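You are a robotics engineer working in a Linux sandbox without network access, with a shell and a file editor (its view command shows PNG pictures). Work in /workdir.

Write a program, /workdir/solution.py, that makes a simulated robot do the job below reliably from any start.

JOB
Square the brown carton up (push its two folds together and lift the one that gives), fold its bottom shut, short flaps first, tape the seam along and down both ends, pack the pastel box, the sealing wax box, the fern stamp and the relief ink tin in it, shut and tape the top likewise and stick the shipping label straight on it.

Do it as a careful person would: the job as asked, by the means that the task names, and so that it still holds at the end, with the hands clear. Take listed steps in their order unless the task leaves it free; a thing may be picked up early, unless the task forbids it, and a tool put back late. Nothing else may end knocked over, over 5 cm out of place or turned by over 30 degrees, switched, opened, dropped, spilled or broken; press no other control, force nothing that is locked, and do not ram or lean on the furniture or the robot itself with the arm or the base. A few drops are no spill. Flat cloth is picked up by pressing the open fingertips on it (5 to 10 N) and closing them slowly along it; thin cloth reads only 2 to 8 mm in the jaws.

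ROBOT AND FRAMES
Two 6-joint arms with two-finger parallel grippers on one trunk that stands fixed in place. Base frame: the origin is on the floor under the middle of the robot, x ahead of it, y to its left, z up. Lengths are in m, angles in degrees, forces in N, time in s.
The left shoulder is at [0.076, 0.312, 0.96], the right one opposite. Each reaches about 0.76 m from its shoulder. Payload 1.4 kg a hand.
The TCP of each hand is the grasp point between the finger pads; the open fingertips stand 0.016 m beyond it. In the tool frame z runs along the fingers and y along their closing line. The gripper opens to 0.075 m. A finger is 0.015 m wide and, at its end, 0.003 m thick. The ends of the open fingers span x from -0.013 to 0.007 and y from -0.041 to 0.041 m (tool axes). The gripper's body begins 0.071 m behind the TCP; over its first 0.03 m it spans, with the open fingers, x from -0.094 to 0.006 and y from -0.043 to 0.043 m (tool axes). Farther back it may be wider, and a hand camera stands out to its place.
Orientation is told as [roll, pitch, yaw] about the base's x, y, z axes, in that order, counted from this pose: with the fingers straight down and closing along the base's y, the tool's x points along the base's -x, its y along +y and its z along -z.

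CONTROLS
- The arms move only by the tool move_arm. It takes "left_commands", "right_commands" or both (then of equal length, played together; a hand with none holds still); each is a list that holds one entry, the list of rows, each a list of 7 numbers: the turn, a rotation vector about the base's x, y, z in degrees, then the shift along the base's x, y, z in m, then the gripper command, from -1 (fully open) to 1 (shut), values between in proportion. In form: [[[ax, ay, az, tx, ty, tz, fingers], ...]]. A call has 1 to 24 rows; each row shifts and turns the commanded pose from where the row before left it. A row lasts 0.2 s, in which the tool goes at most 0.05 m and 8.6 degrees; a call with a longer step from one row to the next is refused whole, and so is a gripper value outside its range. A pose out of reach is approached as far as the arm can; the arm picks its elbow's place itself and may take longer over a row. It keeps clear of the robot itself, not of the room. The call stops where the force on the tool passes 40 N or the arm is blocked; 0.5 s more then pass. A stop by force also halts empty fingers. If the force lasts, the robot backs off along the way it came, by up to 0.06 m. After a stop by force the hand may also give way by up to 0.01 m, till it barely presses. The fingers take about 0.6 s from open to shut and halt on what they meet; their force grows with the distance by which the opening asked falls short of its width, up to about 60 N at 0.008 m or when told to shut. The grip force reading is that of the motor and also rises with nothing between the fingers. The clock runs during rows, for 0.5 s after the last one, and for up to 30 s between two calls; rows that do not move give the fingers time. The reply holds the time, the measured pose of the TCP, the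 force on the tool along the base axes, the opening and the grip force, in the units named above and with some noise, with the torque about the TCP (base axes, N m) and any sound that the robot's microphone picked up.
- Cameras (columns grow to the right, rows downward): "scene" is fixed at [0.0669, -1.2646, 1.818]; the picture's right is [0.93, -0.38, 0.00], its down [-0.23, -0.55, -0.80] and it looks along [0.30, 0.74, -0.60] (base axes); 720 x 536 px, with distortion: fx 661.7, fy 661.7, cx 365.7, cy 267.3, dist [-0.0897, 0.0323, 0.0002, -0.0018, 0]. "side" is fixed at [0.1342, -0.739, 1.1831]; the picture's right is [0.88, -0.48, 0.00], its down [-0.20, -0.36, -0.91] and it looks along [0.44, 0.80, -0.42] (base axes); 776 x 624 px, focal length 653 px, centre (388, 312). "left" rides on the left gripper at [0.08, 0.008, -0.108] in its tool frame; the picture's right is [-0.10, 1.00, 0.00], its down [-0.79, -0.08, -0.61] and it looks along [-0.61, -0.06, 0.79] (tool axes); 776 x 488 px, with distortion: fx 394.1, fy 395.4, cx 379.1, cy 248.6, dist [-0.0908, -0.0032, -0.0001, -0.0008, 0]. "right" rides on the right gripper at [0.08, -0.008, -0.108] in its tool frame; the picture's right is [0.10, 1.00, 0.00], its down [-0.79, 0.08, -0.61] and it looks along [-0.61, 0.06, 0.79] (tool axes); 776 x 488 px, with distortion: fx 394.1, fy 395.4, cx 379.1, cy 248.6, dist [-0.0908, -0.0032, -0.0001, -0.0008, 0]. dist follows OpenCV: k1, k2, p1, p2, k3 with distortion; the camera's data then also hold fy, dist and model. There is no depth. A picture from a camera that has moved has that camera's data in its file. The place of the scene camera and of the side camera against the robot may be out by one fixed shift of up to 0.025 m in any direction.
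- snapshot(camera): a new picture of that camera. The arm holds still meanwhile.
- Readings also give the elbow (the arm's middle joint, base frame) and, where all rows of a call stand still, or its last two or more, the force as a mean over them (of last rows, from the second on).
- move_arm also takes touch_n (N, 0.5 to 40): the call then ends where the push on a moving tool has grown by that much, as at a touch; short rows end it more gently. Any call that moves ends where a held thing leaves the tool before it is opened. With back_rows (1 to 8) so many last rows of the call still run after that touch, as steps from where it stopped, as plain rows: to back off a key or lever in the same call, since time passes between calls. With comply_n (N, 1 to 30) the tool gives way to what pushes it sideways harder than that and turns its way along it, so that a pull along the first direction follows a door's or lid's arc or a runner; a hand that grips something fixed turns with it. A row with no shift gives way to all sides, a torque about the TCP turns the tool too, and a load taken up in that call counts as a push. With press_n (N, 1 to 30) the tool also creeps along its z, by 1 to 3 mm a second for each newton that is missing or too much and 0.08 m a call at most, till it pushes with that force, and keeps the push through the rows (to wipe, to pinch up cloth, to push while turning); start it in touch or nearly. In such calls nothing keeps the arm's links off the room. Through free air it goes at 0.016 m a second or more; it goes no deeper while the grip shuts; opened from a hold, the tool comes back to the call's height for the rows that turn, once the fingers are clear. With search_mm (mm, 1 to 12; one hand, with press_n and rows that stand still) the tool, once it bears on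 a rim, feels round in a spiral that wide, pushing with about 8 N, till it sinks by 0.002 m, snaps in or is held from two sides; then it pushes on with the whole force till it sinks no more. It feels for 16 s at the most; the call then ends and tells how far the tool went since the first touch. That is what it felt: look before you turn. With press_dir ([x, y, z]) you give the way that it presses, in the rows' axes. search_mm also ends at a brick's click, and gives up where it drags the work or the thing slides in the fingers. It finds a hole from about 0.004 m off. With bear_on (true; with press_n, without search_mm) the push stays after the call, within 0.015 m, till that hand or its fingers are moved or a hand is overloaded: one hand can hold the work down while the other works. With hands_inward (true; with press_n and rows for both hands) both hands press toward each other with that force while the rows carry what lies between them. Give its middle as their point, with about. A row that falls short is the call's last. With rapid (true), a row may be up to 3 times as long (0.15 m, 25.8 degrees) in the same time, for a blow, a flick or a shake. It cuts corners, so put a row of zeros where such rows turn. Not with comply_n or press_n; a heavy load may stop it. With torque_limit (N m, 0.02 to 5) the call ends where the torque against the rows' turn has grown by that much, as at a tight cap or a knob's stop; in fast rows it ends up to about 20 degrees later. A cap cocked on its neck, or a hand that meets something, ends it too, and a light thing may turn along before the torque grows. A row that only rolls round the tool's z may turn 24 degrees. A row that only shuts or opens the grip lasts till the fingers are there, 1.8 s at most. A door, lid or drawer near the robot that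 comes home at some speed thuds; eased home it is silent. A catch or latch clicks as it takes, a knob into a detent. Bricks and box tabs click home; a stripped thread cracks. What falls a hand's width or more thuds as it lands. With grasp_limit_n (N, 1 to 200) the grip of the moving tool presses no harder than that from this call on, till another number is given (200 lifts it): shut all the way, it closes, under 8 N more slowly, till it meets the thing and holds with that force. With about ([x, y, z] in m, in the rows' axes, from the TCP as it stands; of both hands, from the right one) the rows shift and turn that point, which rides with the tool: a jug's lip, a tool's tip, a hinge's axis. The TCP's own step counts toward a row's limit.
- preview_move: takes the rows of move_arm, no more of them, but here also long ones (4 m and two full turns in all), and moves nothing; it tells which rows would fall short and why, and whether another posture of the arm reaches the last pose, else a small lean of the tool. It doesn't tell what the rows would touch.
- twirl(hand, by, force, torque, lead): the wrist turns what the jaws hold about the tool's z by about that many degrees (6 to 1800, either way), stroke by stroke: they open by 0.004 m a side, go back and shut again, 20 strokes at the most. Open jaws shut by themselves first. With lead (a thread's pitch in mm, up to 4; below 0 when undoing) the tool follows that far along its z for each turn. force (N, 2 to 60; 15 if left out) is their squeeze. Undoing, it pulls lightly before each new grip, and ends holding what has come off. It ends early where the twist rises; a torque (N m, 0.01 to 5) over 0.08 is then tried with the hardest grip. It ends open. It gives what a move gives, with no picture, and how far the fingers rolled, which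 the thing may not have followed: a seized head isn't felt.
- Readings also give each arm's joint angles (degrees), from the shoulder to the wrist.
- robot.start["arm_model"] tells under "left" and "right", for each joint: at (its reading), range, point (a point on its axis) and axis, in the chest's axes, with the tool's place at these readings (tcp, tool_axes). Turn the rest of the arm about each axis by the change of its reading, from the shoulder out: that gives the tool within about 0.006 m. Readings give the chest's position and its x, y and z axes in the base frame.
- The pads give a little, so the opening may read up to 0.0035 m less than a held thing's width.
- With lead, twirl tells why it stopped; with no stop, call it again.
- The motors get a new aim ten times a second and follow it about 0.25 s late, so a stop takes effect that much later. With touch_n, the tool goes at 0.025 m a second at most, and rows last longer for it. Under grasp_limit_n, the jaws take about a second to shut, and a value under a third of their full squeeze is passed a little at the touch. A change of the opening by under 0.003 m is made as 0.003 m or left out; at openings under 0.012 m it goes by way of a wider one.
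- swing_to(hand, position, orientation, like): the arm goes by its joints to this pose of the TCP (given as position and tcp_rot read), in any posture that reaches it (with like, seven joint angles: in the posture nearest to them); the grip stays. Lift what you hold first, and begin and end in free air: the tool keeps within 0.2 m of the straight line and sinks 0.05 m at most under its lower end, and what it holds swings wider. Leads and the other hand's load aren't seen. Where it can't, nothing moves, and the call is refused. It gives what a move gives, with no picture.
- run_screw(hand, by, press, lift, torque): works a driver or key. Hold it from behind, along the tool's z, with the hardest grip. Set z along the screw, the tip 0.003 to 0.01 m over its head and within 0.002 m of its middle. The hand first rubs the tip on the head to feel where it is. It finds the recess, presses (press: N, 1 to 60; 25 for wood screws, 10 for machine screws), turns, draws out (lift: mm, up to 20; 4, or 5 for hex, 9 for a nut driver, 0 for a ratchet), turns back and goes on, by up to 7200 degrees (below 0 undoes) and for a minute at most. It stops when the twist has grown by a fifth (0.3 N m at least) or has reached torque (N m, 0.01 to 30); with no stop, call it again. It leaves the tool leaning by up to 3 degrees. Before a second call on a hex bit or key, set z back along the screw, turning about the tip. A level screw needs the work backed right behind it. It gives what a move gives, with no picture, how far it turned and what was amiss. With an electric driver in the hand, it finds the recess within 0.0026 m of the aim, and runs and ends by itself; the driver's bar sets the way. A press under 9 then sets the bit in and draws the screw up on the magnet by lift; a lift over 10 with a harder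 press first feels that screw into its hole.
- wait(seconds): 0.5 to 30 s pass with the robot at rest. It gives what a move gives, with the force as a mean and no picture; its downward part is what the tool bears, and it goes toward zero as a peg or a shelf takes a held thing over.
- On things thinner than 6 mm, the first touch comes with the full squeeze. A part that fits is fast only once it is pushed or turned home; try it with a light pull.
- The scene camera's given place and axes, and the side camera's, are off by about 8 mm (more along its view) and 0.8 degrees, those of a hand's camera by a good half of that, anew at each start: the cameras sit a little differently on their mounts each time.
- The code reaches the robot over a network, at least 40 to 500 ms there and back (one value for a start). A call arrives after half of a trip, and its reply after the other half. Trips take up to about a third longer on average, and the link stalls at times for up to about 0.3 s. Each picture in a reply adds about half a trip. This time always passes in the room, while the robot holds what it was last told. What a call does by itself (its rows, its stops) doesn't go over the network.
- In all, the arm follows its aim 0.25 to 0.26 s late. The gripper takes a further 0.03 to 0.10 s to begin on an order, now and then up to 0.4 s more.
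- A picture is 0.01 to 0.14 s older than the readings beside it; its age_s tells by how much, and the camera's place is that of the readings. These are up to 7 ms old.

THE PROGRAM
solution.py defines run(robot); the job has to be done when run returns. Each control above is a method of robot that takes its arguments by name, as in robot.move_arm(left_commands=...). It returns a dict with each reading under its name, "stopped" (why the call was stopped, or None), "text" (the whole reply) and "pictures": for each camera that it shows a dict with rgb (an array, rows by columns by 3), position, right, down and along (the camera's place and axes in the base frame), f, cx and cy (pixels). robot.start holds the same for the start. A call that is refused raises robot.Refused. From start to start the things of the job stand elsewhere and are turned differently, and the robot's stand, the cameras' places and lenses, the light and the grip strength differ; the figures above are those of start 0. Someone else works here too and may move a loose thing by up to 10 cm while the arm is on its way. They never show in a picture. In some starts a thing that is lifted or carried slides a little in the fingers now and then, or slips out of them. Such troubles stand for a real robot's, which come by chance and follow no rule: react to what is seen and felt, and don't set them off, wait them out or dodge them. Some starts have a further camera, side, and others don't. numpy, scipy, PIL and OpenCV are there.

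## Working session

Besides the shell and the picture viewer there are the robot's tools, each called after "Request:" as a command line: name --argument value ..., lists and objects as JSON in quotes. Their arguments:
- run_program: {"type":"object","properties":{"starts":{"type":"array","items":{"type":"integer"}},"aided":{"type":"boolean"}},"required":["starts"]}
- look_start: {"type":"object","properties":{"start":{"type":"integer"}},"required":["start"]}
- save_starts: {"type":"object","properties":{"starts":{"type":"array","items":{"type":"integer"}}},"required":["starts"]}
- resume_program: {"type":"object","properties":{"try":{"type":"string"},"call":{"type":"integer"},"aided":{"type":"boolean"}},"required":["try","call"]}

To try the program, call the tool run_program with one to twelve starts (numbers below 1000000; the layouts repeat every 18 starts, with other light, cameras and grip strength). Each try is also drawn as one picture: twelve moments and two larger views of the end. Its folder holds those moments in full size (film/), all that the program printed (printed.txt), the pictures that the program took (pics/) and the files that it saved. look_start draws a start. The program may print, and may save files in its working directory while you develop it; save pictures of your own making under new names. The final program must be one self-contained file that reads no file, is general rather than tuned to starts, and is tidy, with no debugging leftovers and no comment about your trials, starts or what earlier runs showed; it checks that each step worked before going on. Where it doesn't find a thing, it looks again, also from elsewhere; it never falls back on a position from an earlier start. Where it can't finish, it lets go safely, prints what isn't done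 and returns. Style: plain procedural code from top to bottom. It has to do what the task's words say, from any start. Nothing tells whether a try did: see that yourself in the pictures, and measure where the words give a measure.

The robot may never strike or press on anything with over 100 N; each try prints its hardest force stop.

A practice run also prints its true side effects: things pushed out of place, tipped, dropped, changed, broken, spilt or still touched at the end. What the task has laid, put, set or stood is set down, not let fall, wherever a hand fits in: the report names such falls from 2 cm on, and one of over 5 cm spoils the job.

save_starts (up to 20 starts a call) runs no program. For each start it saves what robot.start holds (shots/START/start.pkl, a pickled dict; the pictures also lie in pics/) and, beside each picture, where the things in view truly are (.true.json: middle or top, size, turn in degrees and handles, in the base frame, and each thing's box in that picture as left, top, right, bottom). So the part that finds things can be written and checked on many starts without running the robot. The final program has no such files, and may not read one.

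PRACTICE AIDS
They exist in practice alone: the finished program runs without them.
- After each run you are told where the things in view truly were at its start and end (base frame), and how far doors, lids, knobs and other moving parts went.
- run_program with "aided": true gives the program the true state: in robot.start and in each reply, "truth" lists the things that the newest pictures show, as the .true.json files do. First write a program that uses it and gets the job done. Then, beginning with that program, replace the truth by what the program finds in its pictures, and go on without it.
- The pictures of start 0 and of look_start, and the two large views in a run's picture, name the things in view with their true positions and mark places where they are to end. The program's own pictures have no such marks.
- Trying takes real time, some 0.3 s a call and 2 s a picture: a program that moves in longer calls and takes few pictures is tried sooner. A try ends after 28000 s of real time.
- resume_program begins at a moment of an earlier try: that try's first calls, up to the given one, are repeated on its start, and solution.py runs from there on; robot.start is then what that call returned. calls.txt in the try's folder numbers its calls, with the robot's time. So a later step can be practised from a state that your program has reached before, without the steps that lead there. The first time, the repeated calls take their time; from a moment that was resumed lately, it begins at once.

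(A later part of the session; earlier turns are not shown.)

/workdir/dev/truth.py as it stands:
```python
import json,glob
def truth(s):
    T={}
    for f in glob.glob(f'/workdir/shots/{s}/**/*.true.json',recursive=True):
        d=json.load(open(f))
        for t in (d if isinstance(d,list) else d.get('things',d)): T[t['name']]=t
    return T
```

```bash
cd /workdir; cat p/6_tape.py p/7_pack.py p/8_run.py
```

```text
# ---------------------------------------------------------------- the tape gun

GUN_BALLS = np.array([(0.02, 0, 0, 0.02), (0.06, 0, 0, 0.02), (0.27, -0.005, 0, 0.038), (0.293, -0.03, 0, 0.016)]
                     + [(*(HUB + about(Z, turn) @ X * 0.026), 0.034) for turn in range(0, 360, 60)])
GUN_SLOPES = np.arange(40, 91, 5.0)


def gun_grip(slope, flip=1):
    """The hand on the gun's handle, in the gun's frame; flipped, the camera is on the side of the roll."""
    return vector(0.095 - 0.005 * flip, 0, -0.004), axes(vector(cosd(slope), 0, -sind(slope)), flip * Y)


TAPING_GRIP = gun_grip(80, -1)


def on_gun(spot, grip, up=0):
    return place(spot, (grip[0] + (GUN_HEIGHT + up) * Z, grip[1]))


def note_gun(grip):
    """Takes note of how the right hand holds the gun, or with None that it is empty."""
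    g.grip, g.load["right"], g.carried["right"] = grip, EMPTY, np.zeros((0, 4))
    if grip:
        p, R = grip
        g.load["right"] = 4.5, ([0.175, 0.015, 0] - p) @ R, (ROLLER - p) @ R
        g.carried["right"] = np.c_[(GUN_BALLS[:, :3] - p) @ R, GUN_BALLS[:, 3]]


def gun_reach(spots, grip):
    return rate([{"right": on_gun(spots, grip, up)} for up in (0, 0.06)], surroundings(["gun"]) + carton_solids(),
                TABLE_TOP, 0.06)


def take_gun(grip):
    """Closes the right hand on the gun's handle."""
    travel(right=on_gun(g.gun, grip, 0.075), jaws={"right": 0.06})
    settle("right", within=0.003)
    spot = fit_gun([shoot("right")], g.gun)
    if spot is None:
        g.gun = seek(find_gun, "right", beside(g.gun, *HUB[:2]), 0.13)
        raise Trouble("the gun has moved")
    g.gun = spot
    go(right=on_gun(spot, grip), step=0.015)
    settle("right")
    go(jaws={"right": 0}, rows=5, grasp_limit_n=200)
    holds("right", 0.016, 0.027)
    note_gun(grip)
    g.stand, g.gun = spot, None


def lay_gun(spot):
    """Sets the gun down at a spot that it is held over, and lets go."""
    grip = g.grip
    go(right=on_gun(spot, grip, 0.02), step=0.02, turn=5)
    go(right=on_gun(spot, grip, -0.002), step=0.006)
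    note_gun(None)
    g.gun = spot
    go(right=on_gun(spot, grip), rows=3)
    go(jaws={"right": 0.06}, rows=4)
    go(right=on_gun(spot, grip, 0.075), step=0.02)


def move_gun(goal):
    """Lays the gun down elsewhere."""
    score = gun_reach(np.linspace(g.gun, goal, 3)[:, None], gun_grip(GUN_SLOPES)).min(0)
    grip = gun_grip(best(GUN_SLOPES, score - 0.1 * np.abs(GUN_SLOPES - 70), "move the gun", -6))
    hub = beside(g.gun, *HUB[:2])
    take_gun(grip)
    go(right=[on_gun(beside(spot, *-HUB[:2]), grip, 0.025) for spot in np.linspace(hub, beside(goal, *HUB[:2]), 4)],
       step=0.015, turn=5)
    lay_gun(goal)
    g.gun = seek(find_gun, "right", beside(goal, *HUB[:2]), 0.1)
    if norm((g.gun - goal) * [1, 1, 0.002]) > 0.035:
        raise Trouble("the gun does not lie where it should")


def gun_stand():
    """A spot for the gun far to the right, where it can be gripped for taping."""
    hubs = options(np.arange(0.26, 0.6, 0.015), np.arange(-0.66, -0.2, 0.015), range(15, 100, 5)).T
    spots = beside(hubs, *-HUB[:2])
    P = at(spots[:, None], GUN_BALLS[2:, :3] + GUN_HEIGHT * Z)
    score = 400 * np.minimum(within(g.table, P)[..., :2].min((1, 2)) - 0.035,
                             (distance(P, surroundings(["gun"]) + carton_solids()) - GUN_BALLS[2:, 3]).min(1) - 0.01)
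    spots, P, score = spots[score > 0], P[score > 0], score[score > 0]
    score = np.minimum(score, gun_reach(spots, TAPING_GRIP) - 2)
    return best(spots, np.where(score > 0, 0.3 * np.minimum(score, 4) + 40 * (P @ [0.4, -1, 0]).min(1), -1),
                "lay the gun ready")


def roller_pose(level, along, up, slope, push=ZERO):
    """The hand that holds the gun's roller in the plane of the seam, with the handle at a slope."""
    R = np.c_[Y * cosd(slope) - Z * sind(slope), -Y * sind(slope) - Z * cosd(slope), -X]
    return vector(0, along, level + up) + R @ (g.grip[0] - ROLLER), R @ g.grip[1], push


def press_pose(level, x, y, heading, lean, push=ZERO, up=0):
    """The left fingertips on the shut top."""
    return with_point(vector(x, y, level + 0.0525 + up), leaning(heading, lean), (0.007, 0, 0.016), push)


def taping_spot(foot):
    """Where the long flaps can be folded and the seam be taped."""
    level = BODY if foot else TUBE

    def taping(spots):
        gun, g.gun = g.gun, None
        note_gun(TAPING_GRIP)
        first, second = press_pose(level, 0, 0.04, -90, 48), press_pose(level, 0.053, 0.045, -146, 72)
        moments = [{"left": left, "right": roller_pose(level, *station)} for left, *station in (
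            (first, -0.135, 0, 52), (first, -0.03, 0.063, 70), (second, 0.082, 0.063, 98), (second, 0.128, 0.035, 143),
            (second, 0.119, 0.004, 140), (second, 0.15, 0.09, 115))]
        score = suits(spots, moments, 0.02)
        note_gun(None)
        g.gun = gun
        return score

    return choose_spot("tape the carton", (0.46, -0.1, 50), range(20, 71, 5), partial(room, **STANDING, foot=foot),
                       partial(suits, moments=folding_moments("long", foot)), taping)


def ready_gun():
    if gun_reach(g.gun, TAPING_GRIP) < 1 or g.gun is g.home:
        move_gun(gun_stand())


def fit_grip(cameras):
    """Sees how the gun lies in the hand."""
    pictures = [{**picture, "open": picture["bare"]} for picture in map(shoot, cameras)]
    (p, R), (held, turned) = measured("right"), g.grip

    def grip(x):
        return held + x[:3] * [0.005, 0.0005, 0.003], rot(x[3:] * [0.7, 2.5, 0.7]) @ turned

    def model(x):
        frame = R @ grip(x)[1].T
        return red_parts(p - frame @ grip(x)[0], frame)

    x, in_sight, on_edge = fit(pictures, [redness(picture["log"]) for picture in pictures], model(np.zeros(6)), model, 6,
                               (20, 12, 6, 4))
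    log("   grip fit", in_sight, on_edge, x * [5, 0.5, 3, 0.7, 2.5, 0.7])
    if on_edge.sum() < 0.4 * in_sight.sum() or abs(x[4]) > 4:
        raise Trouble("the gun has slipped")
    note_gun(grip(x))


def shut_flaps():
    """Presses both long flaps down with the left hand and keeps them there."""
    level = carton_level(g.carton)

    def pose(angle, push, up=0):
        width = np.interp(angle, (45, 70), (0.07, 0.044))
        up += (SHORT + CARD / 2 - width / 2) * cosd(angle) / sind(angle)
        return {"left": place(g.carton["spot"], press_pose(level, 0, 0.04, -90, 48, -push * Z, up)), "jaws": {"left": width}}

    travel(**pose(45, 0, 0.035))
    if locate_carton() > 0.015:
        raise Trouble("the carton has moved")
    settle("left", within=0.003)
    for angle, push in ((50, 2), (62, 5), (75, 8), (90, 10), (90, 11)):
        go(**pose(angle, push), step=0.008, rows=3)
    log("   shut", measured("left")[0] - g.want["left"][0])
    if measured("left")[0][2] > g.want["left"][0][2] + 0.012:
        raise Trouble("the flaps do not shut")
    g.carton["flaps"] = np.full(4, 90.0)


def run_tape():
    """Runs the gun up the right wall, along the seam and down the left wall, while the left hand holds the top."""
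    level, bias = carton_level(g.carton), np.zeros(3)

    def roll(along, up, slope, onto=ZERO, push=0, step=0.006, **options):
        p, R, F = roller_pose(level, along, up, slope, push * onto)
        act(right=(p + bias, R, F), step=step, turn=5, **options)
        miss = vector(0, along, level + up) - within(g.carton["spot"], point_of("right", g.load["right"][2]))
        bias[:] += 0.6 * (miss - onto * (miss @ onto))
        log("      roller", ints(1000 * (vector(0, along, up) - miss)), true_roller())

    seam, edge = partial(press_pose, level, 0, 0.04, -90, 48), partial(press_pose, level, 0.053, 0.045, -146, 72)
    p, R, _ = roller_pose(level, -0.16, 0.05, 56)
    travel(right=place(g.carton["spot"], (p - 0.02 * X, R)))
    roll(-0.14, 0, 52, step=0.015)
    fit_grip(("right", "scene"))
    locate_carton()
    roll(-0.135, 0, 52)
    roll(-0.119, 0, 52, Y, 2, 0.004, left=seam(-11 * Z - 2 * Y))
    roll(-0.119, 0, 52, Y, 4.5, rows=3, left=seam(-12 * Z - 4 * Y))
    for up in (0.02, 0.036):
        roll(-0.119, up, 52, Y, 4.5)
    roll(-0.122, 0.04, 52, Y, rows=3, left=seam(-11 * Z))
    for station in ((-0.128, 0.06, 58), (-0.116, 0.075, 64), (-0.086, 0.074, 70), (-0.084, 0.064, 70, -Z, 2),
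                    (-0.08, 0.063, 70, -Z, 5), (-0.03, 0.063, 70, -Z, 5)):
        roll(*station)
    act(left=[seam(up=0.005), press_pose(level, 0.01, 0.05, -90, 52, up=0.03)])
    act(left=press_pose(level, 0.06, 0.05, -146, 72, up=0.03), jaws={"left": 0})
    act(left=edge(up=0.012))
    settle("left", within=0.003)
    act(left=edge(-8 * Z), rows=4)
    roll(0.03, 0.063, 82, -Z, 5)
    roll(0.082, 0.063, 98, -Z, 5)
    roll(0.085, 0.065, 100, -Z, rows=3)
    for station in ((0.095, 0.074, 115), (0.116, 0.072, 132), (0.129, 0.055, 143), (0.128, 0.032, 143)):
        roll(*station)
    roll(0.119, 0.028, 143, -Y, 2, left=edge(2 * Y - 10 * Z))
    roll(0.119, 0.025, 143, -Y, 4.5, rows=3, left=edge(4 * Y - 11 * Z))
    roll(0.119, 0.004, 140, -Y, 4.5)
    roll(0.122, 0.002, 140, -Y, rows=3, left=edge(-9 * Z))
    for station in ((0.129, 0, 133), (0.131, 0, 125), (0.133, 0, 115), (0.15, 0, 115)):
        roll(*station)
    roll(0.15, 0.09, 115, step=0.015)
    act(left=edge(up=0.005), rows=3)
    act(left=press_pose(level, 0.12, 0.08, -146, 65, up=0.06))
    roll(0, 0.13, 80, step=0.03)


def tape_seam():
    """Takes the gun, shuts the long flaps, tapes them and lays the gun down again."""
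    ready_gun()
    attempt(take_gun, TAPING_GRIP)
    stand = g.stand
    go(right=on_gun(stand, g.grip, 0.12), step=0.02)
    fit_grip(("right", "scene"))
    attempt(shut_flaps)
    run_tape()
    p, R, _ = roller_pose(carton_level(g.carton), -0.16, 0.11, 72)
    act(right=(p - 0.06 * X, R), step=0.03, turn=6)
    travel(right=on_gun(stand, g.grip, 0.11))
    lay_gun(stand)
    locate_carton("left", states=({}, {"flaps": np.array([48.0, 48, 90, 90])}))
    log("   heard", g.heard)
    if min(g.carton["flaps"][:2]) < 75:
        raise Trouble("the tape does not hold the flaps")


# ---------------------------------------------------------------- packing

SLOTS = {"pastel box": (-0.035, 0.06, 0.056), "sealing wax box": (-0.035, -0.06, 0.056),
         "fern stamp": (-0.035, 0, 0.056), "relief ink tin": (-0.029, 0, 0.066)}  # of the hand, in the carton


def packing_pose(slot, up=0, lean=0):
    return np.add(slot, up * Z), about(X, 130 * slot[1]) @ leaning(0, lean)


def packing_spot():
    moments = [{"left": packing_pose(slot, up, lean)} for slot in SLOTS.values() for up, lean in ((0, 0), (0.06, 0), (0.17, 14))]
    return choose_spot("pack the carton", (0.41, 0, 0), range(-30, 16, 5), partial(room, **STANDING, foot=90),
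                       partial(suits, moments=moments, width=0.06))


def pack(name):
    """Lowers one of the goods into its place in the carton, with the camera outside over the near flap."""
    def pose(up):
        leans = np.arange(0, 40, 2.0)
        poses = place(g.carton["spot"], packing_pose(SLOTS[name], up, leans))
        i = np.argmax(np.minimum(ease("left", poses), 5))
        return poses[0][i], poses[1][i]

    pick("left", name, True)
    width = opening("left")
    carry("left", name, pose(0.18))
    g.goods.pop(name)
    if locate_carton() > 0.02:
        go(left=pose(0.18))
    go(left=pose(0.17))
    settle("left", within=0.003)
    go(left=[pose(up) for up in (0.14, 0.1, 0.06, 0.025)], step=0.02)
    go(left=pose(0), step=0.008)
    holds("left", width - 0.004, width + 0.004)
    log("   low", name, T(name)["centre"], T(name)["tilt"])
    let_go("left", width)
    go(left=[pose(up) for up in (0.06, 0.1, 0.15)], step=0.03)
    log("   in", name, within(g.carton["spot"], T(name)["centre"]), T(name)["tilt"])


# ---------------------------------------------------------------- the label

def label_pose(spot, ahead, height, lean, roll):
    """The left fingertips on the label's near end, for a spot of its middle."""
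    return place(spot, with_point(vector(ahead - 0.027, 0, height), leaning(0, lean, roll)))


def stick_label():
    """Peels the label off its feeder and lays it lengthwise on the carton's near top flap."""
    def goal():
        return beside(g.carton["spot"], -0.034, 0, -90)

    top = 2 * BODY
    lean, roll = options((55, 62, 70), (90, -90))
    moments = [{"left": label_pose(g.feeder, ahead, LABEL[2], lean, roll)} for ahead in (0, -0.05)]
    score = rate(moments + [{"left": label_pose(goal(), 0, top + 0.012, 60, roll)}], surroundings(["feeder"]) + TABLE_TOP)
    lean, roll = best(np.c_[lean, roll], score + 0.2 * lean, "take the label", 8)
    park("right")
    look("left", grid(g.feeder, (0.06, 0.05), 0.02, LABEL[2]).reshape(-1, 3), 1, 0.2, 0.35)
    found = seek(partial(find_top, "label"), "left", g.feeder, 0.12)
    g.feeder = np.r_[found[:2], g.feeder[2] + wrap(found[2] - g.feeder[2], 180)]
    log("   label", g.feeder, T("shipping label"))
    travel(left=label_pose(g.feeder, -0.045, LABEL[2] + 0.02, lean, roll), jaws={"left": 0.034})
    shoot("left")
    go(left=label_pose(g.feeder, -0.03, LABEL[2], lean, roll))
    settle("left")
    go(left=label_pose(g.feeder, 0, LABEL[2], lean, roll), step=0.01)
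    settle("left")
    go(jaws={"left": 0}, rows=4)
    for ahead, up, pitch in ((0.004, 0.012, 55), (0.014, 0.028, 45), (0.028, 0.045, 42), (0.043, 0.062, 42),
                             (0.055, 0.08, 42), (0.055, 0.1, 42)):
        p, R, _ = label_pose(g.feeder, ahead, LABEL[2] + up, pitch, roll)
        go(left=(p, R, vector(0, 0, 1.0 * (up < 0.09))), step=0.005)
        log(T("shipping label"))
    shoot("left")
    travel(left=label_pose(goal(), 0, top + 0.08, 60, roll))
    settle("left")
    locate_carton()
    for up in (0.035, 0.02, 0.012):
        go(left=label_pose(goal(), 0, top + up, 60, roll), step=0.006)
        log(T("shipping label"))
    go(jaws={"left": 0.01}, rows=4)
    go(left=label_pose(goal(), -0.03, top + 0.012, 60, roll), step=0.006)
    go(left=label_pose(goal(), -0.03, top + 0.07, 60, roll))
    log(T("shipping label"), goal())
    rub_label(goal())


def rub_label(spot):
    """Rubs the label down with the fingertips, from its middle outward."""
    def pose(x, y, heading, lean, up=0, push=0):
        return place(spot, with_point(vector(x, y, 2 * BODY + up), leaning(heading, lean), (0.007, 0, 0.016), -push * Z))

    styles = options(range(-30, 91, 10), range(15, 51, 5))
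    score = rate([{"left": pose(x, 0, *styles, up)} for x in (-0.04, 0.04) for up in (0, 0.03)], surroundings())
    style = best(styles.T, np.minimum(score, 6) - 0.05 * styles[1] - 0.01 * np.abs(styles[0]) + 5, "rub the label down")
    travel(left=pose(0.035, 0, *style, 0.03), jaws={"left": 0})
    for y in (0, 0.02, -0.02):
        go(left=[pose(0.035, y, *style, 0.012), pose(0.035, y, *style)], step=0.012)
        go(left=[pose(x, y, *style, 0, 4) for x in (0.035, -0.037)], step=0.008, rows=3)
        go(left=[pose(-0.037, y, *style, up) for up in (0, 0.02)], rows=2)
        log(T("shipping label"))
    back_off("left")


# ---------------------------------------------------------------- the job

def withdraw():
    """Lets go of all but the gun and draws the hands out of the work."""
    for hand in SIDE:
        try:
            go(**{hand: measured(hand)}, rows=2)
            if hand == "left" or not g.grip:
                go(jaws={hand: min(max(opening(hand) + 0.012, g.jaws[hand]), 0.075)}, rows=2, grasp_limit_n=200)
            back_off(hand)
            if hand in g.astray:
                rejoin(hand)
        except Trouble as trouble:
            print("While withdrawing:", trouble)


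def attempt(step, *args):
    """Does a step, and tries it again if it fails."""
    for tries_left in (2, 1, 0):
        try:
            return step(*args)
        except Trouble as trouble:
            print(f"{step.__name__.replace('_', ' ')}: {trouble}")
            log("RETRY", step.__name__, trouble)
            if not tries_left:
                raise
            withdraw()


def lay_for_standing():
    if lying_fit(g.carton["spot"][None])[0] < 2:
        goal = lying_spot(lying_stations, g.carton["spot"])
        transfer(partial(lying_stations, goal))
        g.carton["spot"] = goal
        locate_carton("left")


def topple():
    state = {**LYING, "foot": 90}
    goal = lying_spot(toppling_stations, (0.48, -0.14, -10), **state)
    transfer(partial(toppling_stations, goal))
    standing = dict(g.carton)
    g.carton.update(state, spot=goal)
    locate_carton("left", states=({}, standing))
    if not g.carton["lying"]:
        raise Trouble("the carton does not lie")


def folding_spot():
    return standing_spot((0.44, -0.06, 0), g.carton["foot"], folding_moments("short", g.carton["foot"]))


def close_end():
    attempt(turn_to, folding_spot())
    attempt(fold_short_flaps)
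    attempt(turn_to, taping_spot(g.carton["foot"]))
    attempt(fold_long_flaps)
    tape_seam()


def job():
    survey()
    clear_goods()
    attempt(ready_gun)
    attempt(square_up)
    attempt(lay_for_standing)
    attempt(stand_up, folding_spot())
    close_end()
    attempt(topple)
    attempt(stand_up, packing_spot())
    for name in SLOTS:
        attempt(pack, name)
    close_end()
    attempt(move_gun, g.home)
    attempt(stick_label)
    park("left", "right")


def run(robot):
    begin(robot)
    try:
        job()
    except (Trouble, robot.Refused) as trouble:
        print("The job is not done:", trouble)
        withdraw()
```

```bash
cd /workdir; cat p/9_dev.py x/all.py; cat v/sim.py v/lib.py; cat dev/lg
```

```text
# ================================================================ development harness
import pickle, os, copy, glob, time, traceback
np.set_printoptions(precision=3, suppress=True, linewidth=200)
D = SimpleNamespace(f=None, seen={}, step=0, skip=0, shots=0, quiet=False, first={})
def log(*a): print(*a, file=D.f, flush=True)
def ints(v): return ','.join(str(int(round(x))) for x in v)
def state(): return copy.deepcopy({k: v for k, v in g.__dict__.items() if k not in ('robot', 'reply')})
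def T(name): return D.seen.get(name)
def note(r):
    for t in r.get('truth', []) or []: D.seen[t['name']] = t; D.first.setdefault(t['name'], t)
    extra = [l[:170] for l in r['text'].split('\n') if l and not l.startswith(('t:', 'left_', 'right_', 'chest', 'left joints allow', 'right joints allow', 'stops so far', 'picture', 'truth'))]
    if extra and r.get('t', 0) > 0: log('   TEXT', extra)
class Proxy:
    def __init__(o, r): o.r = r; o.start = r.start; o.Refused = r.Refused
    def __getattr__(o, name):
        def call(**k):
            r = getattr(o.r, name)(**k); note(r)
            if name == 'snapshot':
                raw = dict(r['pictures'][k['camera']]); raw['rgb'] = cv2.imencode('.png', raw['rgb'])[1]
                pickle.dump((k['camera'], raw, {a: b for a, b in {**g.reply, **r}.items() if a not in ('pictures', 'text')}, state(), dict(D.seen)), open(f'shot{D.shots:03d}.pkl', 'wb')); log('   shot', D.shots, k['camera']); D.shots += 1
            if name == 'swing_to': log('   SWING', k['hand'])
            return r
        return call
def brief(h):
    p, R = measured(h); c, C, F = g.want[h]; w = opening(h)
    return f"{h[0].upper()} {ints(p*1000)} e{ints((p-c)*1000)}/{norm(rotvec(R@C.T)):.0f} F{ints(force(h))} m{slack(g.q[h]):.0f}" + (f' w{w*1000:.1f}' if 0 < w < 0.07 else '')
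def true_carton():
    tr = [t for t in g.reply.get('truth', []) or [] if t['name'].startswith('brown carton') and 'centre' in t]
    w = [t['now'] if 'back' not in t['name'] else 180 - t['now'] for t in tr if t['name'].endswith('wall')]
    if len(tr) < 3: return None
    th = D.th = np.mean(w) if w else getattr(D, 'th', 90); e = np.array([cosd(th), 0, sind(th)]); m = np.array([-sind(th), 0, cosd(th)]); L = []; M = []; fl = {}
    W = {'front': (0*X, -Z), 'right': (0.105*X+0.07*e, -m), 'back': (0.14*e, Z), 'left': (-0.105*X+0.07*e, m)}
    for t in tr:
        k = t['name'].split()[2:] or ['front', 'wall']; c, o = W[k[0]]; c = c + 0.00175*o
        if k[1] == 'wall':
            L.append(c); M.append(t['centre'])
            if 'axis' in t: L.append(c-0.1*Y); M.append(np.array(t['centre'])+0.1*np.array(t['axis']))
        else:
            s = Y if k[1] == 'top' else -Y; p = c+s*(0.0507 if k[0] in ('front', 'back') else 0.0467); fl[k[0][0]+k[1][0]] = t['now']
            L += [p, p+0.0356*(s*cosd(t['now'])-o*sind(t['now']))]; M += [t['pivot'], t['centre']]
    L = np.array(L); M = np.array(M); R = Rotation.align_vectors(M-M.mean(0), L-L.mean(0))[0].as_matrix()
    return M.mean(0)-R@L.mean(0)+R@(0.07*e), R, th, fl
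def truth_line():
    t = true_carton()
    if t is None: return ''
    c, R, th, fl = t; up = max(abs(R[2, 1]), abs(R[2, 2]))
    return f" | c{ints(c*1000)} psi{wrap(azimuth(R[:,0])+90):.0f} th{th:.0f} " + (f'tilt{np.degrees(np.arccos(min(1,up))):.0f} ' if up < 0.9985 else '') + ' '.join(f'{k}{a:.0f}' for k, a in sorted(fl.items()) if min(abs(a), abs(a-90)) > 2.5)
_go = go
def go(left=None, right=None, **k):
    try: _go(left, right, **k)
    finally:
        hands = [h for h, t in (('left', left), ('right', right)) if t is not None or h in (k.get('jaws') or {})]
        line = truth_line(); log(f"t{g.reply['t']:.1f}", *map(brief, hands), line if line != getattr(D, 'line', '') else ''); D.line = line
_route = route
def route(*a):
    r = _route(*a)
    if r[0] > 0.004: log(f'   lack {a[0]} {r[0]*1000:.0f}')
    return r
_begin = begin
def begin(robot):
    D.f = open('log.txt', 'w'); D.no = int(os.getcwd().split('start')[-1].split('_')[0]); D.t0 = time.time(); note(robot.start); _begin(Proxy(robot))
    if robot.start['t'] > 0:
        for f in sorted(glob.glob(f'/workdir/runs/*_start{D.no}/mark*.pkl'), reverse=True):
            t, pos, step, st, seen, first = pickle.load(open(f, 'rb'))
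            if abs(t-robot.start['t']) < 0.35 and all(np.abs(np.array(pos[h])-robot.start[h+'_position']).max() < 0.002 for h in SIDE):
                g.__dict__.update(st); D.skip = step; D.seen = {**seen, **D.seen}; D.first = first; log('resumed', f); break
        else: log('NO MATCH'); raise SystemExit
def steps(*names):
    for name in names:
        def wrapped(*a, _f=globals()[name], _n=name, **k):
            if D.quiet: return _f(*a, **k)
            D.step += 1
            if D.step < D.skip: return
            if D.step > getattr(D, 'last', 999): raise SystemExit
            pickle.dump((g.reply['t'], {h: g.reply[h+'_position'] for h in SIDE}, D.step, state(), D.seen, D.first), open(f'mark{D.step:02d}.pkl', 'wb'))
            log(f"== {D.step} {_n} {' '.join(x for x in a if isinstance(x, str))} t={g.reply['t']:.1f} real={time.time()-D.t0:.0f}"); D.quiet = True
            try: return _f(*a, **k)
            except Exception: log('FAIL', traceback.format_exc(limit=-4)); raise
            finally: D.quiet = False
        wrapped.__name__ = name; globals()[name] = wrapped
def true_roller():
    t = [t for t in g.reply.get('truth', []) or [] if t['name'] == 'red tape gun']; c = true_carton()
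    if not t or 'handles' not in t[0] or c is None: return ''
    psi = wrap(azimuth(c[1][:, 0])+90-g.carton['spot'][2], 180)+g.carton['spot'][2]; M = about(Z, psi); H = np.array(t[0]['handles'][0]); d = unit(np.array(t[0]['centre'])-H); n = unit(np.cross(d, np.cross(-M[:, 0], d)))
    gx = about(-n, 10.5)@d; return 'true ' + ints(1000*(H+0.235*gx-0.032*np.cross(n, gx)-c[0])@M)
_locate = locate_carton
def locate_carton(*a, **k):
    r = _locate(*a, **k); t = true_carton(); c = g.carton; line = f"   LOCATED {ints(c['spot']*[1000,1000,1])} sq{c['square']:.0f} fl{ints(c['flaps'])} moved{r*1000:.0f}"
    if t is not None: line += f" err {ints((c['spot'][:2]-t[0][:2])*1000)},{wrap(c['spot'][2]-azimuth(t[1][:,0])-90,180):.1f} th{t[2]:.0f}"
    log(line); return r
_survey = survey
def survey():
    _survey(); log('table', g.table, 'board', within(g.table, origin(g.board))[0], 'gun', g.gun, 'feeder', g.feeder, 'offsets', *[a['offset'].round(1) for a in g.arm.values()])
    log('errors', *[f"{n.split()[0]} {ints((s[:2]-T(n)['centre'][:2])*1000)}" for n, s in {**g.goods, 'shipping label': g.feeder}.items() if T(n)])
_choose = choose_spot
def choose_spot(what, wish, *a):
    return np.array(wish, float) if not D.quiet and D.step+1 < D.skip else _choose(what, wish, *a)
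STEPS = 'survey clear_goods ready_gun square_up lay_for_standing stand_up turn_to fold_short_flaps fold_long_flaps tape_seam topple pack move_gun stick_label'.split()
steps(*STEPS)
# dry run of the whole job with an ideal arm: v/sim.py layouts
exec(open('/workdir/v/lay.py').read()); import traceback
VERB=os.environ.get('V'); ints=lambda v:','.join(str(int(round(x))) for x in v); true_roller=lambda:''
T=lambda n:{'centre':np.zeros(3),'tilt':0}
def log(*a):
    if a and isinstance(a[0],str) and (a[0].startswith('RETRY') or a[0].startswith('   spot')): OUT.append(' '.join(ints(x*[1000,1000,1]) if isinstance(x,np.ndarray) else f'{x:.0f}' if isinstance(x,float) else str(x).strip() for x in a))
class Mock:
    class Refused(Exception): pass
    def __init__(o,st): o.start=st; o.r=dict(st); o.r['text']=''; o.r['stopped']=None; o.n=0
    def move_arm(o,**k):
        for h in SIDE:
            if h+'_commands' in k:
                p,R=forward(h,g.q[h])[:2]; o.r[h+'_position']=p; o.r[h+'_tcp_rot']=Rotation.from_matrix(R@DOWN).as_euler('xyz',degrees=True); n=len(k[h+'_commands'][0]); o.r[h+'_grip_width']=g.jaws[h] or 0.03*(k.get('grasp_limit_n')==18 or o.r[h+'_grip_width']==0.03)
        o.r['t']+=0.2*n+1; o.n+=1; return dict(o.r)
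    def wait(o,seconds): o.r['t']+=seconds; return dict(o.r)
def shoot(c): g.robot.r['t']+=0.8; PICS.append(c); return {}
def survey(): park('left','right')
def holds(*a): pass
def fit_carton(pictures,reach,state): return 1,{**g.carton,**state}
def fit_gun(p,spot): return spot
def find_gun(p,spot,half): return beside(spot,*-HUB[:2])
def find_top(name,p,spot,half): return spot.copy()
def fit_grip(c): [shoot(x) for x in c]
def force(h): return g.want[h][2]
W={}
def worst(k,v,lim):
    if v<lim and v<W.get(k,(9e9,))[0]: W[k]=(v,next(f'{f.name}:{f.lineno}' for f in traceback.extract_stack()[::-1] if '/p/' in f.filename and '1_motion' not in f.filename and f.name not in('act','approach','roll','look')))
_send=send
def send(commands,**k):
    cur=dict(g.command)
    for poses in zip(*commands.values()):
        cur.update(zip(commands,poses)); B={h:balls(h,cur[h]) for h in SIDE}
        n={h:29 for h in SIDE}; worst('arms',1000*apart(*[(B[h][0][:29],B[h][1][:29]) for h in SIDE]),ARMS)
        for h in commands:
            worst('ease'+h[0],slack(inverse(h,*cur[h])+[0,0,4,0,0,0]),0.5); P,r=B[h]
            worst('trunk'+h[0],1000*(distance(P,TRUNK)-r-np.clip(0.06-1.5*r,-0.005,0.013))[5:].min(),0)
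            worst('things'+h[0],1000*(distance(P,surroundings(BUT))-r).min(),0)
    _send(commands,**k)
ARMS=15
_route=route
def route(*a):
    r=_route(*a); worst('lack'+a[0][0],-1000*r[0],-12); return r
depth=[0]; BUT=[]
def step(name):
    f=globals()[name]
    def w(*a,**k):
        if depth[0]: return f(*a,**k)
        depth[0]+=1; W.clear(); t=g.robot.r['t']; BUT[:]={'clear_goods':list(GOODS),'pack':list(GOODS),'ready_gun':['gun'],'move_gun':['gun'],'tape_seam':['gun'],'stick_label':['feeder']}.get(name,[])
        try: return f(*a,**k)
        finally:
            depth[0]-=1
            if W or VERB: OUT.append(f'{name}[{g.robot.r["t"]-t:.0f}s] '+' '.join(f'{k}{v:.0f}@{w}' for k,(v,w) in W.items()))
    w.__name__=name; globals()[name]=w
for n in 'clear_goods ready_gun square_up lay_for_standing stand_up turn_to fold_short_flaps fold_long_flaps tape_seam topple pack move_gun stick_label'.split(): step(n)
print=lambda *a,_p=print:None
for s in map(int,sys.argv[1:]):
    OUT=[]; PICS=[]; layout(s); g.robot=Mock(g.robot.start); g.reply=dict(g.robot.r); t=time.time()
    try: job(); OUT.append('DONE')
    except Trouble as e: OUT.append('GAVE UP '+str(e))
    except Exception: OUT.append(traceback.format_exc(limit=-3))
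    if not VERB: OUT=[o for o in OUT if not(o.startswith('spot') and float(o.split()[-1])>=3)]
    sys.stdout.write(f'--- {s} t={g.robot.r["t"]:.0f} calls={g.robot.n} pics={len(PICS)} cpu={time.time()-t:.0f}\n'+''.join('  '+o+'\n' for o in OUT))
import sys,pickle,glob,json,time,os
sys.path.insert(0,'/workdir/dev')
from truth import truth
from sheet import sheet
for f in sorted(glob.glob('/workdir/p/[1-8]*.py')): exec(compile(open(f).read(),f,'exec'))
np.set_printoptions(precision=3,suppress=True,linewidth=170)
def start(s):
    class R_: start=pickle.load(open(f'/workdir/shots/{s}/start.pkl','rb'))
    begin(R_); return R_.start
def bgr(L): return np.clip(np.exp(L)-10,0,255).astype(np.uint8)[...,::-1].copy()
def dots(im,uv,col,r=1):
    for p in np.reshape(uv,(-1,2)): cv2.circle(im,tuple(int(round(x*8)) for x in np.clip(p,-999,3000)),int(8*r),col,-1,cv2.LINE_AA,3)
    return im
def load(f,keep=True):
    """develop a recorded shot; keep=True keeps the present calibration/cast"""
    cam,raw,rep,st,tr=pickle.load(open(f,'rb')); raw=dict(raw); raw['rgb']=cv2.imdecode(raw['rgb'],1)
    if keep: st={k:v for k,v in st.items() if k in('way','load','carried','q','want')}
    g.__dict__.update(st); g.reply=rep; pic=develop(raw,cam); pic['truth']=tr; return pic
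def shots(run): return sorted(glob.glob(f'/workdir/runs/{run}/shot*.pkl'))
def overlay(pic,solids,col=(0,255,0),im=None):
    im=bgr(pic['log']) if im is None else im; return dots(im,pixel(pic,outline(solids,pic['pose'][0])[0]),col)
def tile(ims,name,cols=3,w=520):
    ims=[cv2.resize(i,(w,int(w*0.66)),interpolation=cv2.INTER_AREA) for i in ims]
    while len(ims)%cols: ims.append(ims[0]*0)
    cv2.imwrite(f'/workdir/view/{name}.jpg',np.vstack([np.hstack(ims[i:i+cols]) for i in range(0,len(ims),cols)]),[1,85])
def run_data(run):
    start(0); g.arm,g.scene_error,g.carton,g.cast,g.table=pickle.load(open(f'/workdir/runs/{run}/cal.pkl','rb')); pics=[load(f) for f in shots(run)]
    tr={}
    for p in pics[::-1]: tr.update(p['truth'])
    return pics,tr
#!/bin/bash
# dev/lg RUN_START [from-pattern] [width]
f=$(ls -d /workdir/runs/*$1 | tail -1)/log.txt
if [ -n "$2" ]; then awk -v p="$2" '$0~p{f=1} f' $f; else cat $f; fi | grep -v "   shot" | cut -c1-${3:-190}
```

```bash
cd /workdir; for s in 0 4; do dev/lg 070_start$s "== 8 " 170 | awk '/== 11/{exit} {print}' | grep -v "fit \[" | cut -c1-170 | head -120; done | head -150
```

```text
== 8 fold_short_flaps  t=351.7 real=615
t366.0 L 443,43,997 e-1,0,-5/1 F0,0,1 m33 w50.4 
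t370.6 R 449,-156,1001 e2,1,-3/0 F0,0,0 m42 w49.7 
   LOCATED 441,-57,0 sq86 fl-1,5,3,-1 moved1 err -2,2,-0.2 th86
t376.3 L 443,46,1000 e-1,3,-2/0 F-2,1,3 m33 w50.4 R 449,-158,1006 e2,0,2/0 F1,0,-1 m42 w49.7 
t377.6 L 444,42,1006 e0,-2,4/0 F0,0,0 m33 w50.4 R 446,-159,1006 e-1,-1,2/0 F1,0,-2 m42 w49.7 
t378.8 L 446,44,1004 e2,1,2/1 F0,0,0 m33 w50.4 
t380.9 L 443,41,962 e0,-1,0/0 F0,0,0 m39 w50.4 R 446,-154,962 e0,-1,-1/0 F1,0,-1 m47 w49.7 
t382.5 L 442,20,961 e-1,-4,-2/1 F-1,-2,2 m36 w50.6 R 447,-134,961 e-2,3,-4/1 F0,2,0 m46 w49.9  | c444,-59,842 psi1 th86 lb7 rb7
      est 8,11 2,2
t383.9 L 444,18,961 e-2,8,-3/2 F0,-3,0 m35 w50.6 R 449,-131,960 e-1,-7,-3/1 F0,3,-1 m45 w49.9  | c446,-58,841 psi1 th86 lb9 rb10
      est 11,15 3,3
t385.4 L 444,14,960 e-2,6,-3/1 F0,-4,-1 m34 w50.6 R 449,-126,959 e-1,-6,-2/2 F1,5,-3 m45 w50.2  | c446,-58,841 psi1 th86 lb13 rb14
      est 16,20 4,5
t386.9 L 444,7,959 e-3,4,-3/1 F0,-4,-2 m33 w50.6 R 449,-116,956 e-1,0,-4/1 F0,5,-3 m44 w50.2  | c446,-58,841 psi1 th86 lb20 rb26
      est 24,33 5,6
t388.3 L 444,-1,955 e-4,2,-3/1 F0,-4,-3 m32 w50.6 R 449,-109,952 e0,-2,-2/1 F0,4,-3 m43 w49.9  | c446,-58,841 psi1 th86 lb31 rb36
      est 35,43 5,5
t389.8 L 445,-10,949 e-5,1,-3/1 F1,-3,-3 m30 w50.6 R 450,-101,944 e0,-1,-2/1 F0,3,-3 m42 w49.9  | c446,-59,841 psi1 th86 lb43 rb49
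      est 47,55 4,4
t391.4 L 445,-20,936 e-4,1,-3/1 F1,-2,-5 m29 w50.4 R 449,-94,932 e1,-2,1/1 F0,2,-5 m39 w49.7  | c446,-59,841 psi1 th86 lb60 rb64
      est 65,70 5,5
t393.2 L 444,-15,916 e-2,7,-4/2 F0,-1,-4 m26 w40.0 R 448,-99,914 e3,-5,-1/2 F1,2,-8 m36 w39.4  | c446,-59,841 psi1 th87 lb79 rb82
      est 85,87 4,8
t395.1 L 444,-7,893 e-5,3,-4/2 F1,0,-3 m25 w13.9 R 445,-113,881 e-5,-7,-13/3 F-1,-1,-3 m35 w13.2  | c444,-59,841 psi1 th88 lb103 rb117
      est 107,120 3,3
t396.9 L 452,2,876 e-1,0,-1/0 F0,1,-3 m26 R 454,-123,869 e0,0,0/0 F0,-1,-3 m37  | c443,-63,841 psi1 th87 lb122 rb127
      est 124,132 3,3
t398.6 L 454,11,865 e1,-2,2/1 F0,2,-3 m29 R 455,-135,858 e1,1,0/0 F0,-2,-3 m38  | c444,-63,841 psi1 th87 lb138 rb142
      est 138,148 3,3
t400.0 L 454,16,861 e2,-6,5/2 F0,4,-1 m31 R 455,-137,856 e1,1,0/0 F1,-2,-3 m39  | c445,-63,841 psi1 th87 lb144 rb146
      est 144,152 3,3
t401.5 L 454,18,860 e2,-5,4/2 F-1,4,-1 m31 R 456,-138,856 e2,1,0/0 F1,-3,-3 m39  | c445,-63,841 psi1 th87 lb145 rb146
      est 146,152 4,4
t419.4 L 453,-2,933 e0,1,0/0 F0,0,1 m19 R 455,-114,932 e1,-1,-1/0 F0,0,0 m30  | c444,-60,841 psi1 th87 lb94 rb95
t420.8 L 453,-2,977 e0,1,-1/0 F0,0,0 m11 R 455,-114,975 e2,-1,-3/0 F0,0,1 m23 
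t425.0 L 321,83,1143 e-1,1,1/0 F0,-1,0 m11 
   LOCATED 443,-59,1 sq88 fl0,-1,92,94 moved3 err -1,1,0.1 th87
   spot tape the carton [ 0.48 -0.08 45.  ] 4.415625803859083
== 9 turn_to  t=425.0 real=738
t441.4 R 140,-515,992 e1,1,2/1 F0,0,-1 m17  | c444,-61,841 psi1 th87 lb94 rb95
t446.4 L 370,-40,991 e-1,0,-2/0 F0,0,0 m34 w40.0 
   LOCATED 442,-60,1 sq89 fl0,-1,93,94 moved1 err -2,1,-0.3 th87
t452.5 L 370,-60,946 e-1,1,-2/0 F0,0,0 m37 w40.0 
t454.5 L 369,-60,944 e-1,1,-4/0 F0,1,1 m37 w2.4  | c443,-60,842 psi1 th87 lb94 rb95
t458.1 L 428,-129,946 e-2,2,-8/1 F-1,2,2 m25 w2.4  | c479,-80,843 psi45 th87 
t459.5 L 428,-130,944 e-2,1,-4/1 F1,-1,0 m26 w2.4  | c480,-81,842 psi45 th87 
t461.5 L 428,-130,944 e-1,1,-4/1 F1,-1,0 m26 w39.6  | c480,-81,841 psi45 th87 
t463.1 L 409,-113,1002 e-2,0,0/0 F0,1,1 m25 w39.6 
t468.1 L 377,-4,1132 e1,0,-1/0 F-1,0,1 m14 w39.6 
   LOCATED 478,-78,45 sq87 fl1,-2,92,85 moved3 err -2,3,-0.1 th87
== 10 fold_long_flaps  t=468.1 real=812
t477.5 L 514,-16,1006 e0,0,0/0 F0,0,0 m23 w44.4 
t482.6 R 408,-158,994 e1,1,4/1 F2,1,-2 m47 w60.3 
   LOCATED 478,-78,45 sq88 fl0,-2,92,85 moved1 err -1,2,-0.4 th87
t487.8 R 408,-159,989 e1,0,-1/0 F0,0,-1 m47 w60.3 
t489.9 L 512,-18,967 e0,0,1/0 F1,-1,-1 m29 w44.4 R 410,-157,947 e0,0,-3/1 F1,1,-1 m40 w60.3 
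t491.1 R 409,-156,951 e0,1,1/0 F0,0,0 m40 w60.3 
t492.7 L 499,-34,966 e-3,-3,-2/1 F-2,-2,0 m29 w44.7 R 426,-143,950 e4,3,1/1 F2,2,-1 m43 w60.3  | c479,-81,841 psi45 th87 bb4 fb5
      est 8,10 2,3
t494.4 L 499,-35,966 e6,7,-3/2 F-3,-2,0 m29 w44.9 R 432,-134,942 e-3,-2,-10/1 F2,2,-1 m47 w60.3  | c483,-77,841 psi45 th87 bb11 fb11
      est 10,22 4,4
t495.9 L 498,-36,965 e7,7,-3/2 F-5,-3,0 m29 w45.1 R 434,-132,935 e-8,-7,-17/4 F5,4,-3 m49 w60.3  | c485,-75,841 psi45 th87 bb14 fb12
      est 11,28 5,7
t497.4 L 495,-38,964 e5,6,-4/2 F-5,-4,-1 m29 w45.1 R 434,-129,932 e-10,-4,-20/4 F6,5,-3 m49 w60.3  | c487,-73,841 psi45 th87 bb19 fb12
      est 16,32 7,8
t499.0 L 489,-41,958 e0,4,-8/1 F-6,-3,-1 m30 w42.5 R 433,-125,925 e-14,-4,-27/5 F5,4,-1 m50 w60.3  | c488,-69,841 psi45 th87 bb32 fb12
      est 27,42 7,6
t500.5 L 487,-43,950 e3,8,-10/3 F-6,-3,0 m31 w37.8 R 435,-124,915 e-20,-12,-34/8 F4,4,-1 m52 w60.3  | c492,-64,841 psi44 th87 bb46 fb8
      est 37,66 5,4
t501.9 L 460,-57,933 e-20,-4,-20/5 F-1,0,0 m32 w33.0 R 454,-111,925 e-6,-3,-16/3 F1,1,0 m52 w60.3  | c510,-46,843 psi44 th87 bb21
      est 74,69 2,2
t504.1 L 467,-56,904 e-5,5,-13/3 F0,-1,-1 m36 w19.8 R 459,-105,897 e-9,-5,-18/4 F1,1,-1 m51 w12.5  | c515,-39,841 psi47 th87 bb21
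      est 98,104 2,2
t515.5 L 476,-47,970 e-1,0,-4/1 F-1,1,1 m31 w19.8 R 450,-115,967 e2,0,0/0 F0,0,0 m53 w12.5  | c514,-39,841 psi48 th87 bb21
t520.4 L 385,-2,1124 e0,0,1/0 F0,0,0 m9 w19.8 
t528.8 L 388,43,1130 e-2,0,-2/0 F-1,2,2 m18 w19.8 
t539.6 L 249,172,1043 e0,0,1/1 F0,0,0 m17 w19.8 
t546.5 L 290,300,987 e0,0,-3/1 F0,0,2 m19 
FAIL Traceback (most recent call last):
  File "solution.py", line 2121, in wrapped
    try: return _f(*a, **k)
                ~~^^^^^^^^^
  File "solution.py", line 1587, in fold_long_flaps
    locate_carton("left")
    ~~~~~~~~~~~~~^^^^^^^^
  File "solution.py", line 2132, in locate_carton
    r = _locate(*a, **k); t = true_carton(); c = g.carton; line = f"   LOCATED {ints(c['spot']*[1000,1000,1])} sq{c['square']:.0f} fl{ints(c['flaps'])} moved{r*1000:.0f}"
  File "solution.py", line 1028, in locate_carton
    raise Trouble("the carton is not where it should be")
<run_path>.Trouble: the carton is not where it should be

RETRY fold_long_flaps the carton is not where it should be
t550.7 L 288,299,984 e-2,-1,-3/1 F0,0,2 m19 
t552.2 L 288,299,984 e-2,0,-3/1 F0,0,2 m19 
t554.5 L 290,298,1044 e1,-1,-3/1 F0,0,3 m6 
t556.0 R 453,-115,974 e2,0,3/1 F0,0,0 m53 w12.5 
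t557.6 R 454,-115,975 e3,0,4/1 F0,0,-1 m53 w24.6 
t560.2 R 435,-133,1026 e2,0,1/0 F0,0,0 m51 w24.6 
== 8 fold_short_flaps  t=357.8 real=724
t371.1 L 418,23,999 e2,2,-4/1 F-1,0,1 m37 w50.2 
t373.3 R 441,-175,1005 e4,2,0/0 F0,0,-1 m42 w49.9 
   LOCATED 422,-77,5 sq78 fl15,9,2,0 moved2 err -3,-3,0.2 th79
t376.6 L 415,22,1001 e-1,1,-2/1 F-2,1,3 m37 w50.2 R 436,-177,1001 e-2,1,-3/0 F-1,0,1 m42 w49.9 
t377.3 R 437,-177,1006 e0,0,1/0 F0,0,0 m42 w49.9 
t378.9 L 416,19,963 e1,0,0/0 F1,-1,-1 m42 w50.2 R 438,-172,964 e0,1,0/0 F2,0,-2 m47 w49.9 
t380.1 L 411,0,959 e-4,-2,-5/2 F-1,-2,2 m40 w50.6 R 441,-152,964 e2,4,-1/1 F0,2,0 m46 w50.0  | c426,-72,842 psi6 th79 lb8 rb8
      est 8,13 2,2
t381.1 L 415,-2,959 e-4,9,-5/2 F0,-2,1 m38 w50.6 R 440,-148,963 e2,-5,0/2 F1,4,-3 m46 w50.0  | c426,-72,841 psi6 th80 lb10 rb12
      est 10,18 2,4
t382.1 L 415,-4,958 e-4,9,-5/2 F0,-3,0 m38 w50.6 R 439,-139,961 e2,-1,0/1 F0,5,-3 m45 w50.0  | c426,-72,841 psi6 th80 lb11 rb21
      est 12,27 3,6
t383.1 L 415,-7,958 e-4,8,-5/2 F0,-4,-1 m37 w50.6 R 439,-136,959 e2,1,0/1 F-1,4,-3 m45 w50.0  | c426,-72,841 psi6 th80 lb14 rb25
      est 16,32 5,5
t384.1 L 417,-13,956 e-4,6,-5/2 F1,-5,-2 m36 w50.6 R 439,-132,957 e3,2,-1/1 F-1,5,-3 m45 w50.0  | c427,-73,841 psi5 th81 lb20 rb31
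      est 23,37 6,6
t385.1 L 418,-22,953 e-5,2,-6/2 F1,-5,-3 m34 w50.6 R 438,-128,954 e4,0,0/1 F-1,4,-3 m44 w50.0  | c427,-74,841 psi5 th82 bb-3 lb30 rb36
      est 35,42 6,5
t386.1 L 421,-28,949 e-5,4,-4/2 F1,-4,-4 m33 w50.6 R 439,-121,948 e4,0,0/1 F-1,3,-4 m43 w49.9  | c428,-75,841 psi5 th83 bb-4 lb39 rb48
      est 44,53 5,5
t387.1 L 424,-40,936 e-3,1,-5/1 F1,-3,-4 m32 w50.2 R 435,-114,934 e3,0,0/1 F-1,2,-4 m41 w49.9  | c428,-77,841 psi4 th86 bb-3 lb58 rb64
      est 65,68 5,4
t388.4 L 422,-37,917 e-2,7,-3/2 F0,-1,-5 m29 w39.8 R 434,-118,916 e4,-3,0/2 F0,1,-4 m38 w39.1  | c428,-78,841 psi5 th87 lb77 rb80
      est 83,85 5,4
t389.9 L 422,-28,894 e-4,5,-5/2 F0,0,-4 m29 w15.5 R 435,-127,893 e1,-1,-4/1 F0,-1,-4 m36 w14.9  | c427,-77,841 psi5 th88 lb102 rb101
      est 106,106 3,4
t391.3 L 430,-17,874 e1,2,-3/0 F0,1,-3 m31 R 440,-140,874 e0,-2,-3/1 F0,-1,-3 m36  | c425,-78,841 psi5 th88 lb123 rb122
      est 127,127 3,3
t392.5 L 431,-6,863 e3,0,2/0 F0,1,-3 m35 R 447,-146,866 e6,6,5/1 F0,-2,-3 m38  | c428,-76,841 psi5 th87 lb139 rb132
      est 142,136 3,4
t393.5 L 432,0,860 e5,-1,3/1 F0,1,-3 m36 R 449,-150,862 e7,9,6/3 F0,-4,-1 m39  | c430,-75,842 psi5 th86 lb146 rb138
      est 149,142 3,4
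t394.5 L 432,0,859 e5,-1,3/1 F0,2,-2 m36 R 449,-152,861 e8,7,5/3 F0,-4,-2 m39  | c430,-75,841 psi5 th86 bb-3 lb146 rb139
      est 149,144 3,5
t395.5 L 432,0,860 e5,-1,3/1 F-1,3,-2 m36 R 449,-152,861 e8,7,5/3 F0,-5,-2 m39  | c430,-75,841 psi5 th86 bb-3 lb145 rb139
      est 149,144 4,6
t412.7 L 429,-22,930 e0,3,-4/0 F-1,1,1 m24 R 440,-132,931 e0,1,-2/0 F0,0,0 m30  | c425,-75,841 psi4 th87 lb95 rb96
t413.7 L 430,-22,975 e1,3,-3/0 F-1,0,1 m17 R 440,-132,975 e1,1,-4/1 F0,0,0 m24 
t417.5 L 304,63,1144 e0,2,2/0 F0,-2,-2 m14 
   LOCATED 424,-78,5 sq86 fl-1,-3,92,92 moved2 err -1,-3,1.8 th87
   spot tape the carton [ 0.45 -0.1  45.  ] 4.415625803859093
== 9 turn_to  t=417.5 real=851
t436.0 R 276,-375,992 e0,3,2/0 F0,-1,-3 m15  | c425,-76,841 psi4 th87 lb95 rb96
t440.6 L 352,-67,992 e1,1,-3/0 F0,0,-1 m29 w40.0 
   LOCATED 423,-81,4 sq88 fl1,4,93,92 moved4 err -2,-6,0.1 th87
t443.4 L 349,-66,991 e-1,2,-4/1 F0,0,0 m29 w40.0 
t444.2 L 352,-69,995 e2,-1,1/0 F0,0,0 m29 w40.0 
t445.6 L 353,-87,949 e1,-1,1/0 F0,-1,-1 m32 w40.0 
t447.2 L 353,-87,949 e1,-1,1/0 F0,-1,-1 m32 w2.5  | c425,-75,842 psi4 th87 
t450.4 L 398,-149,950 e-1,2,-4/1 F0,0,0 m17 w2.5  | c447,-92,843 psi44 th87 
```

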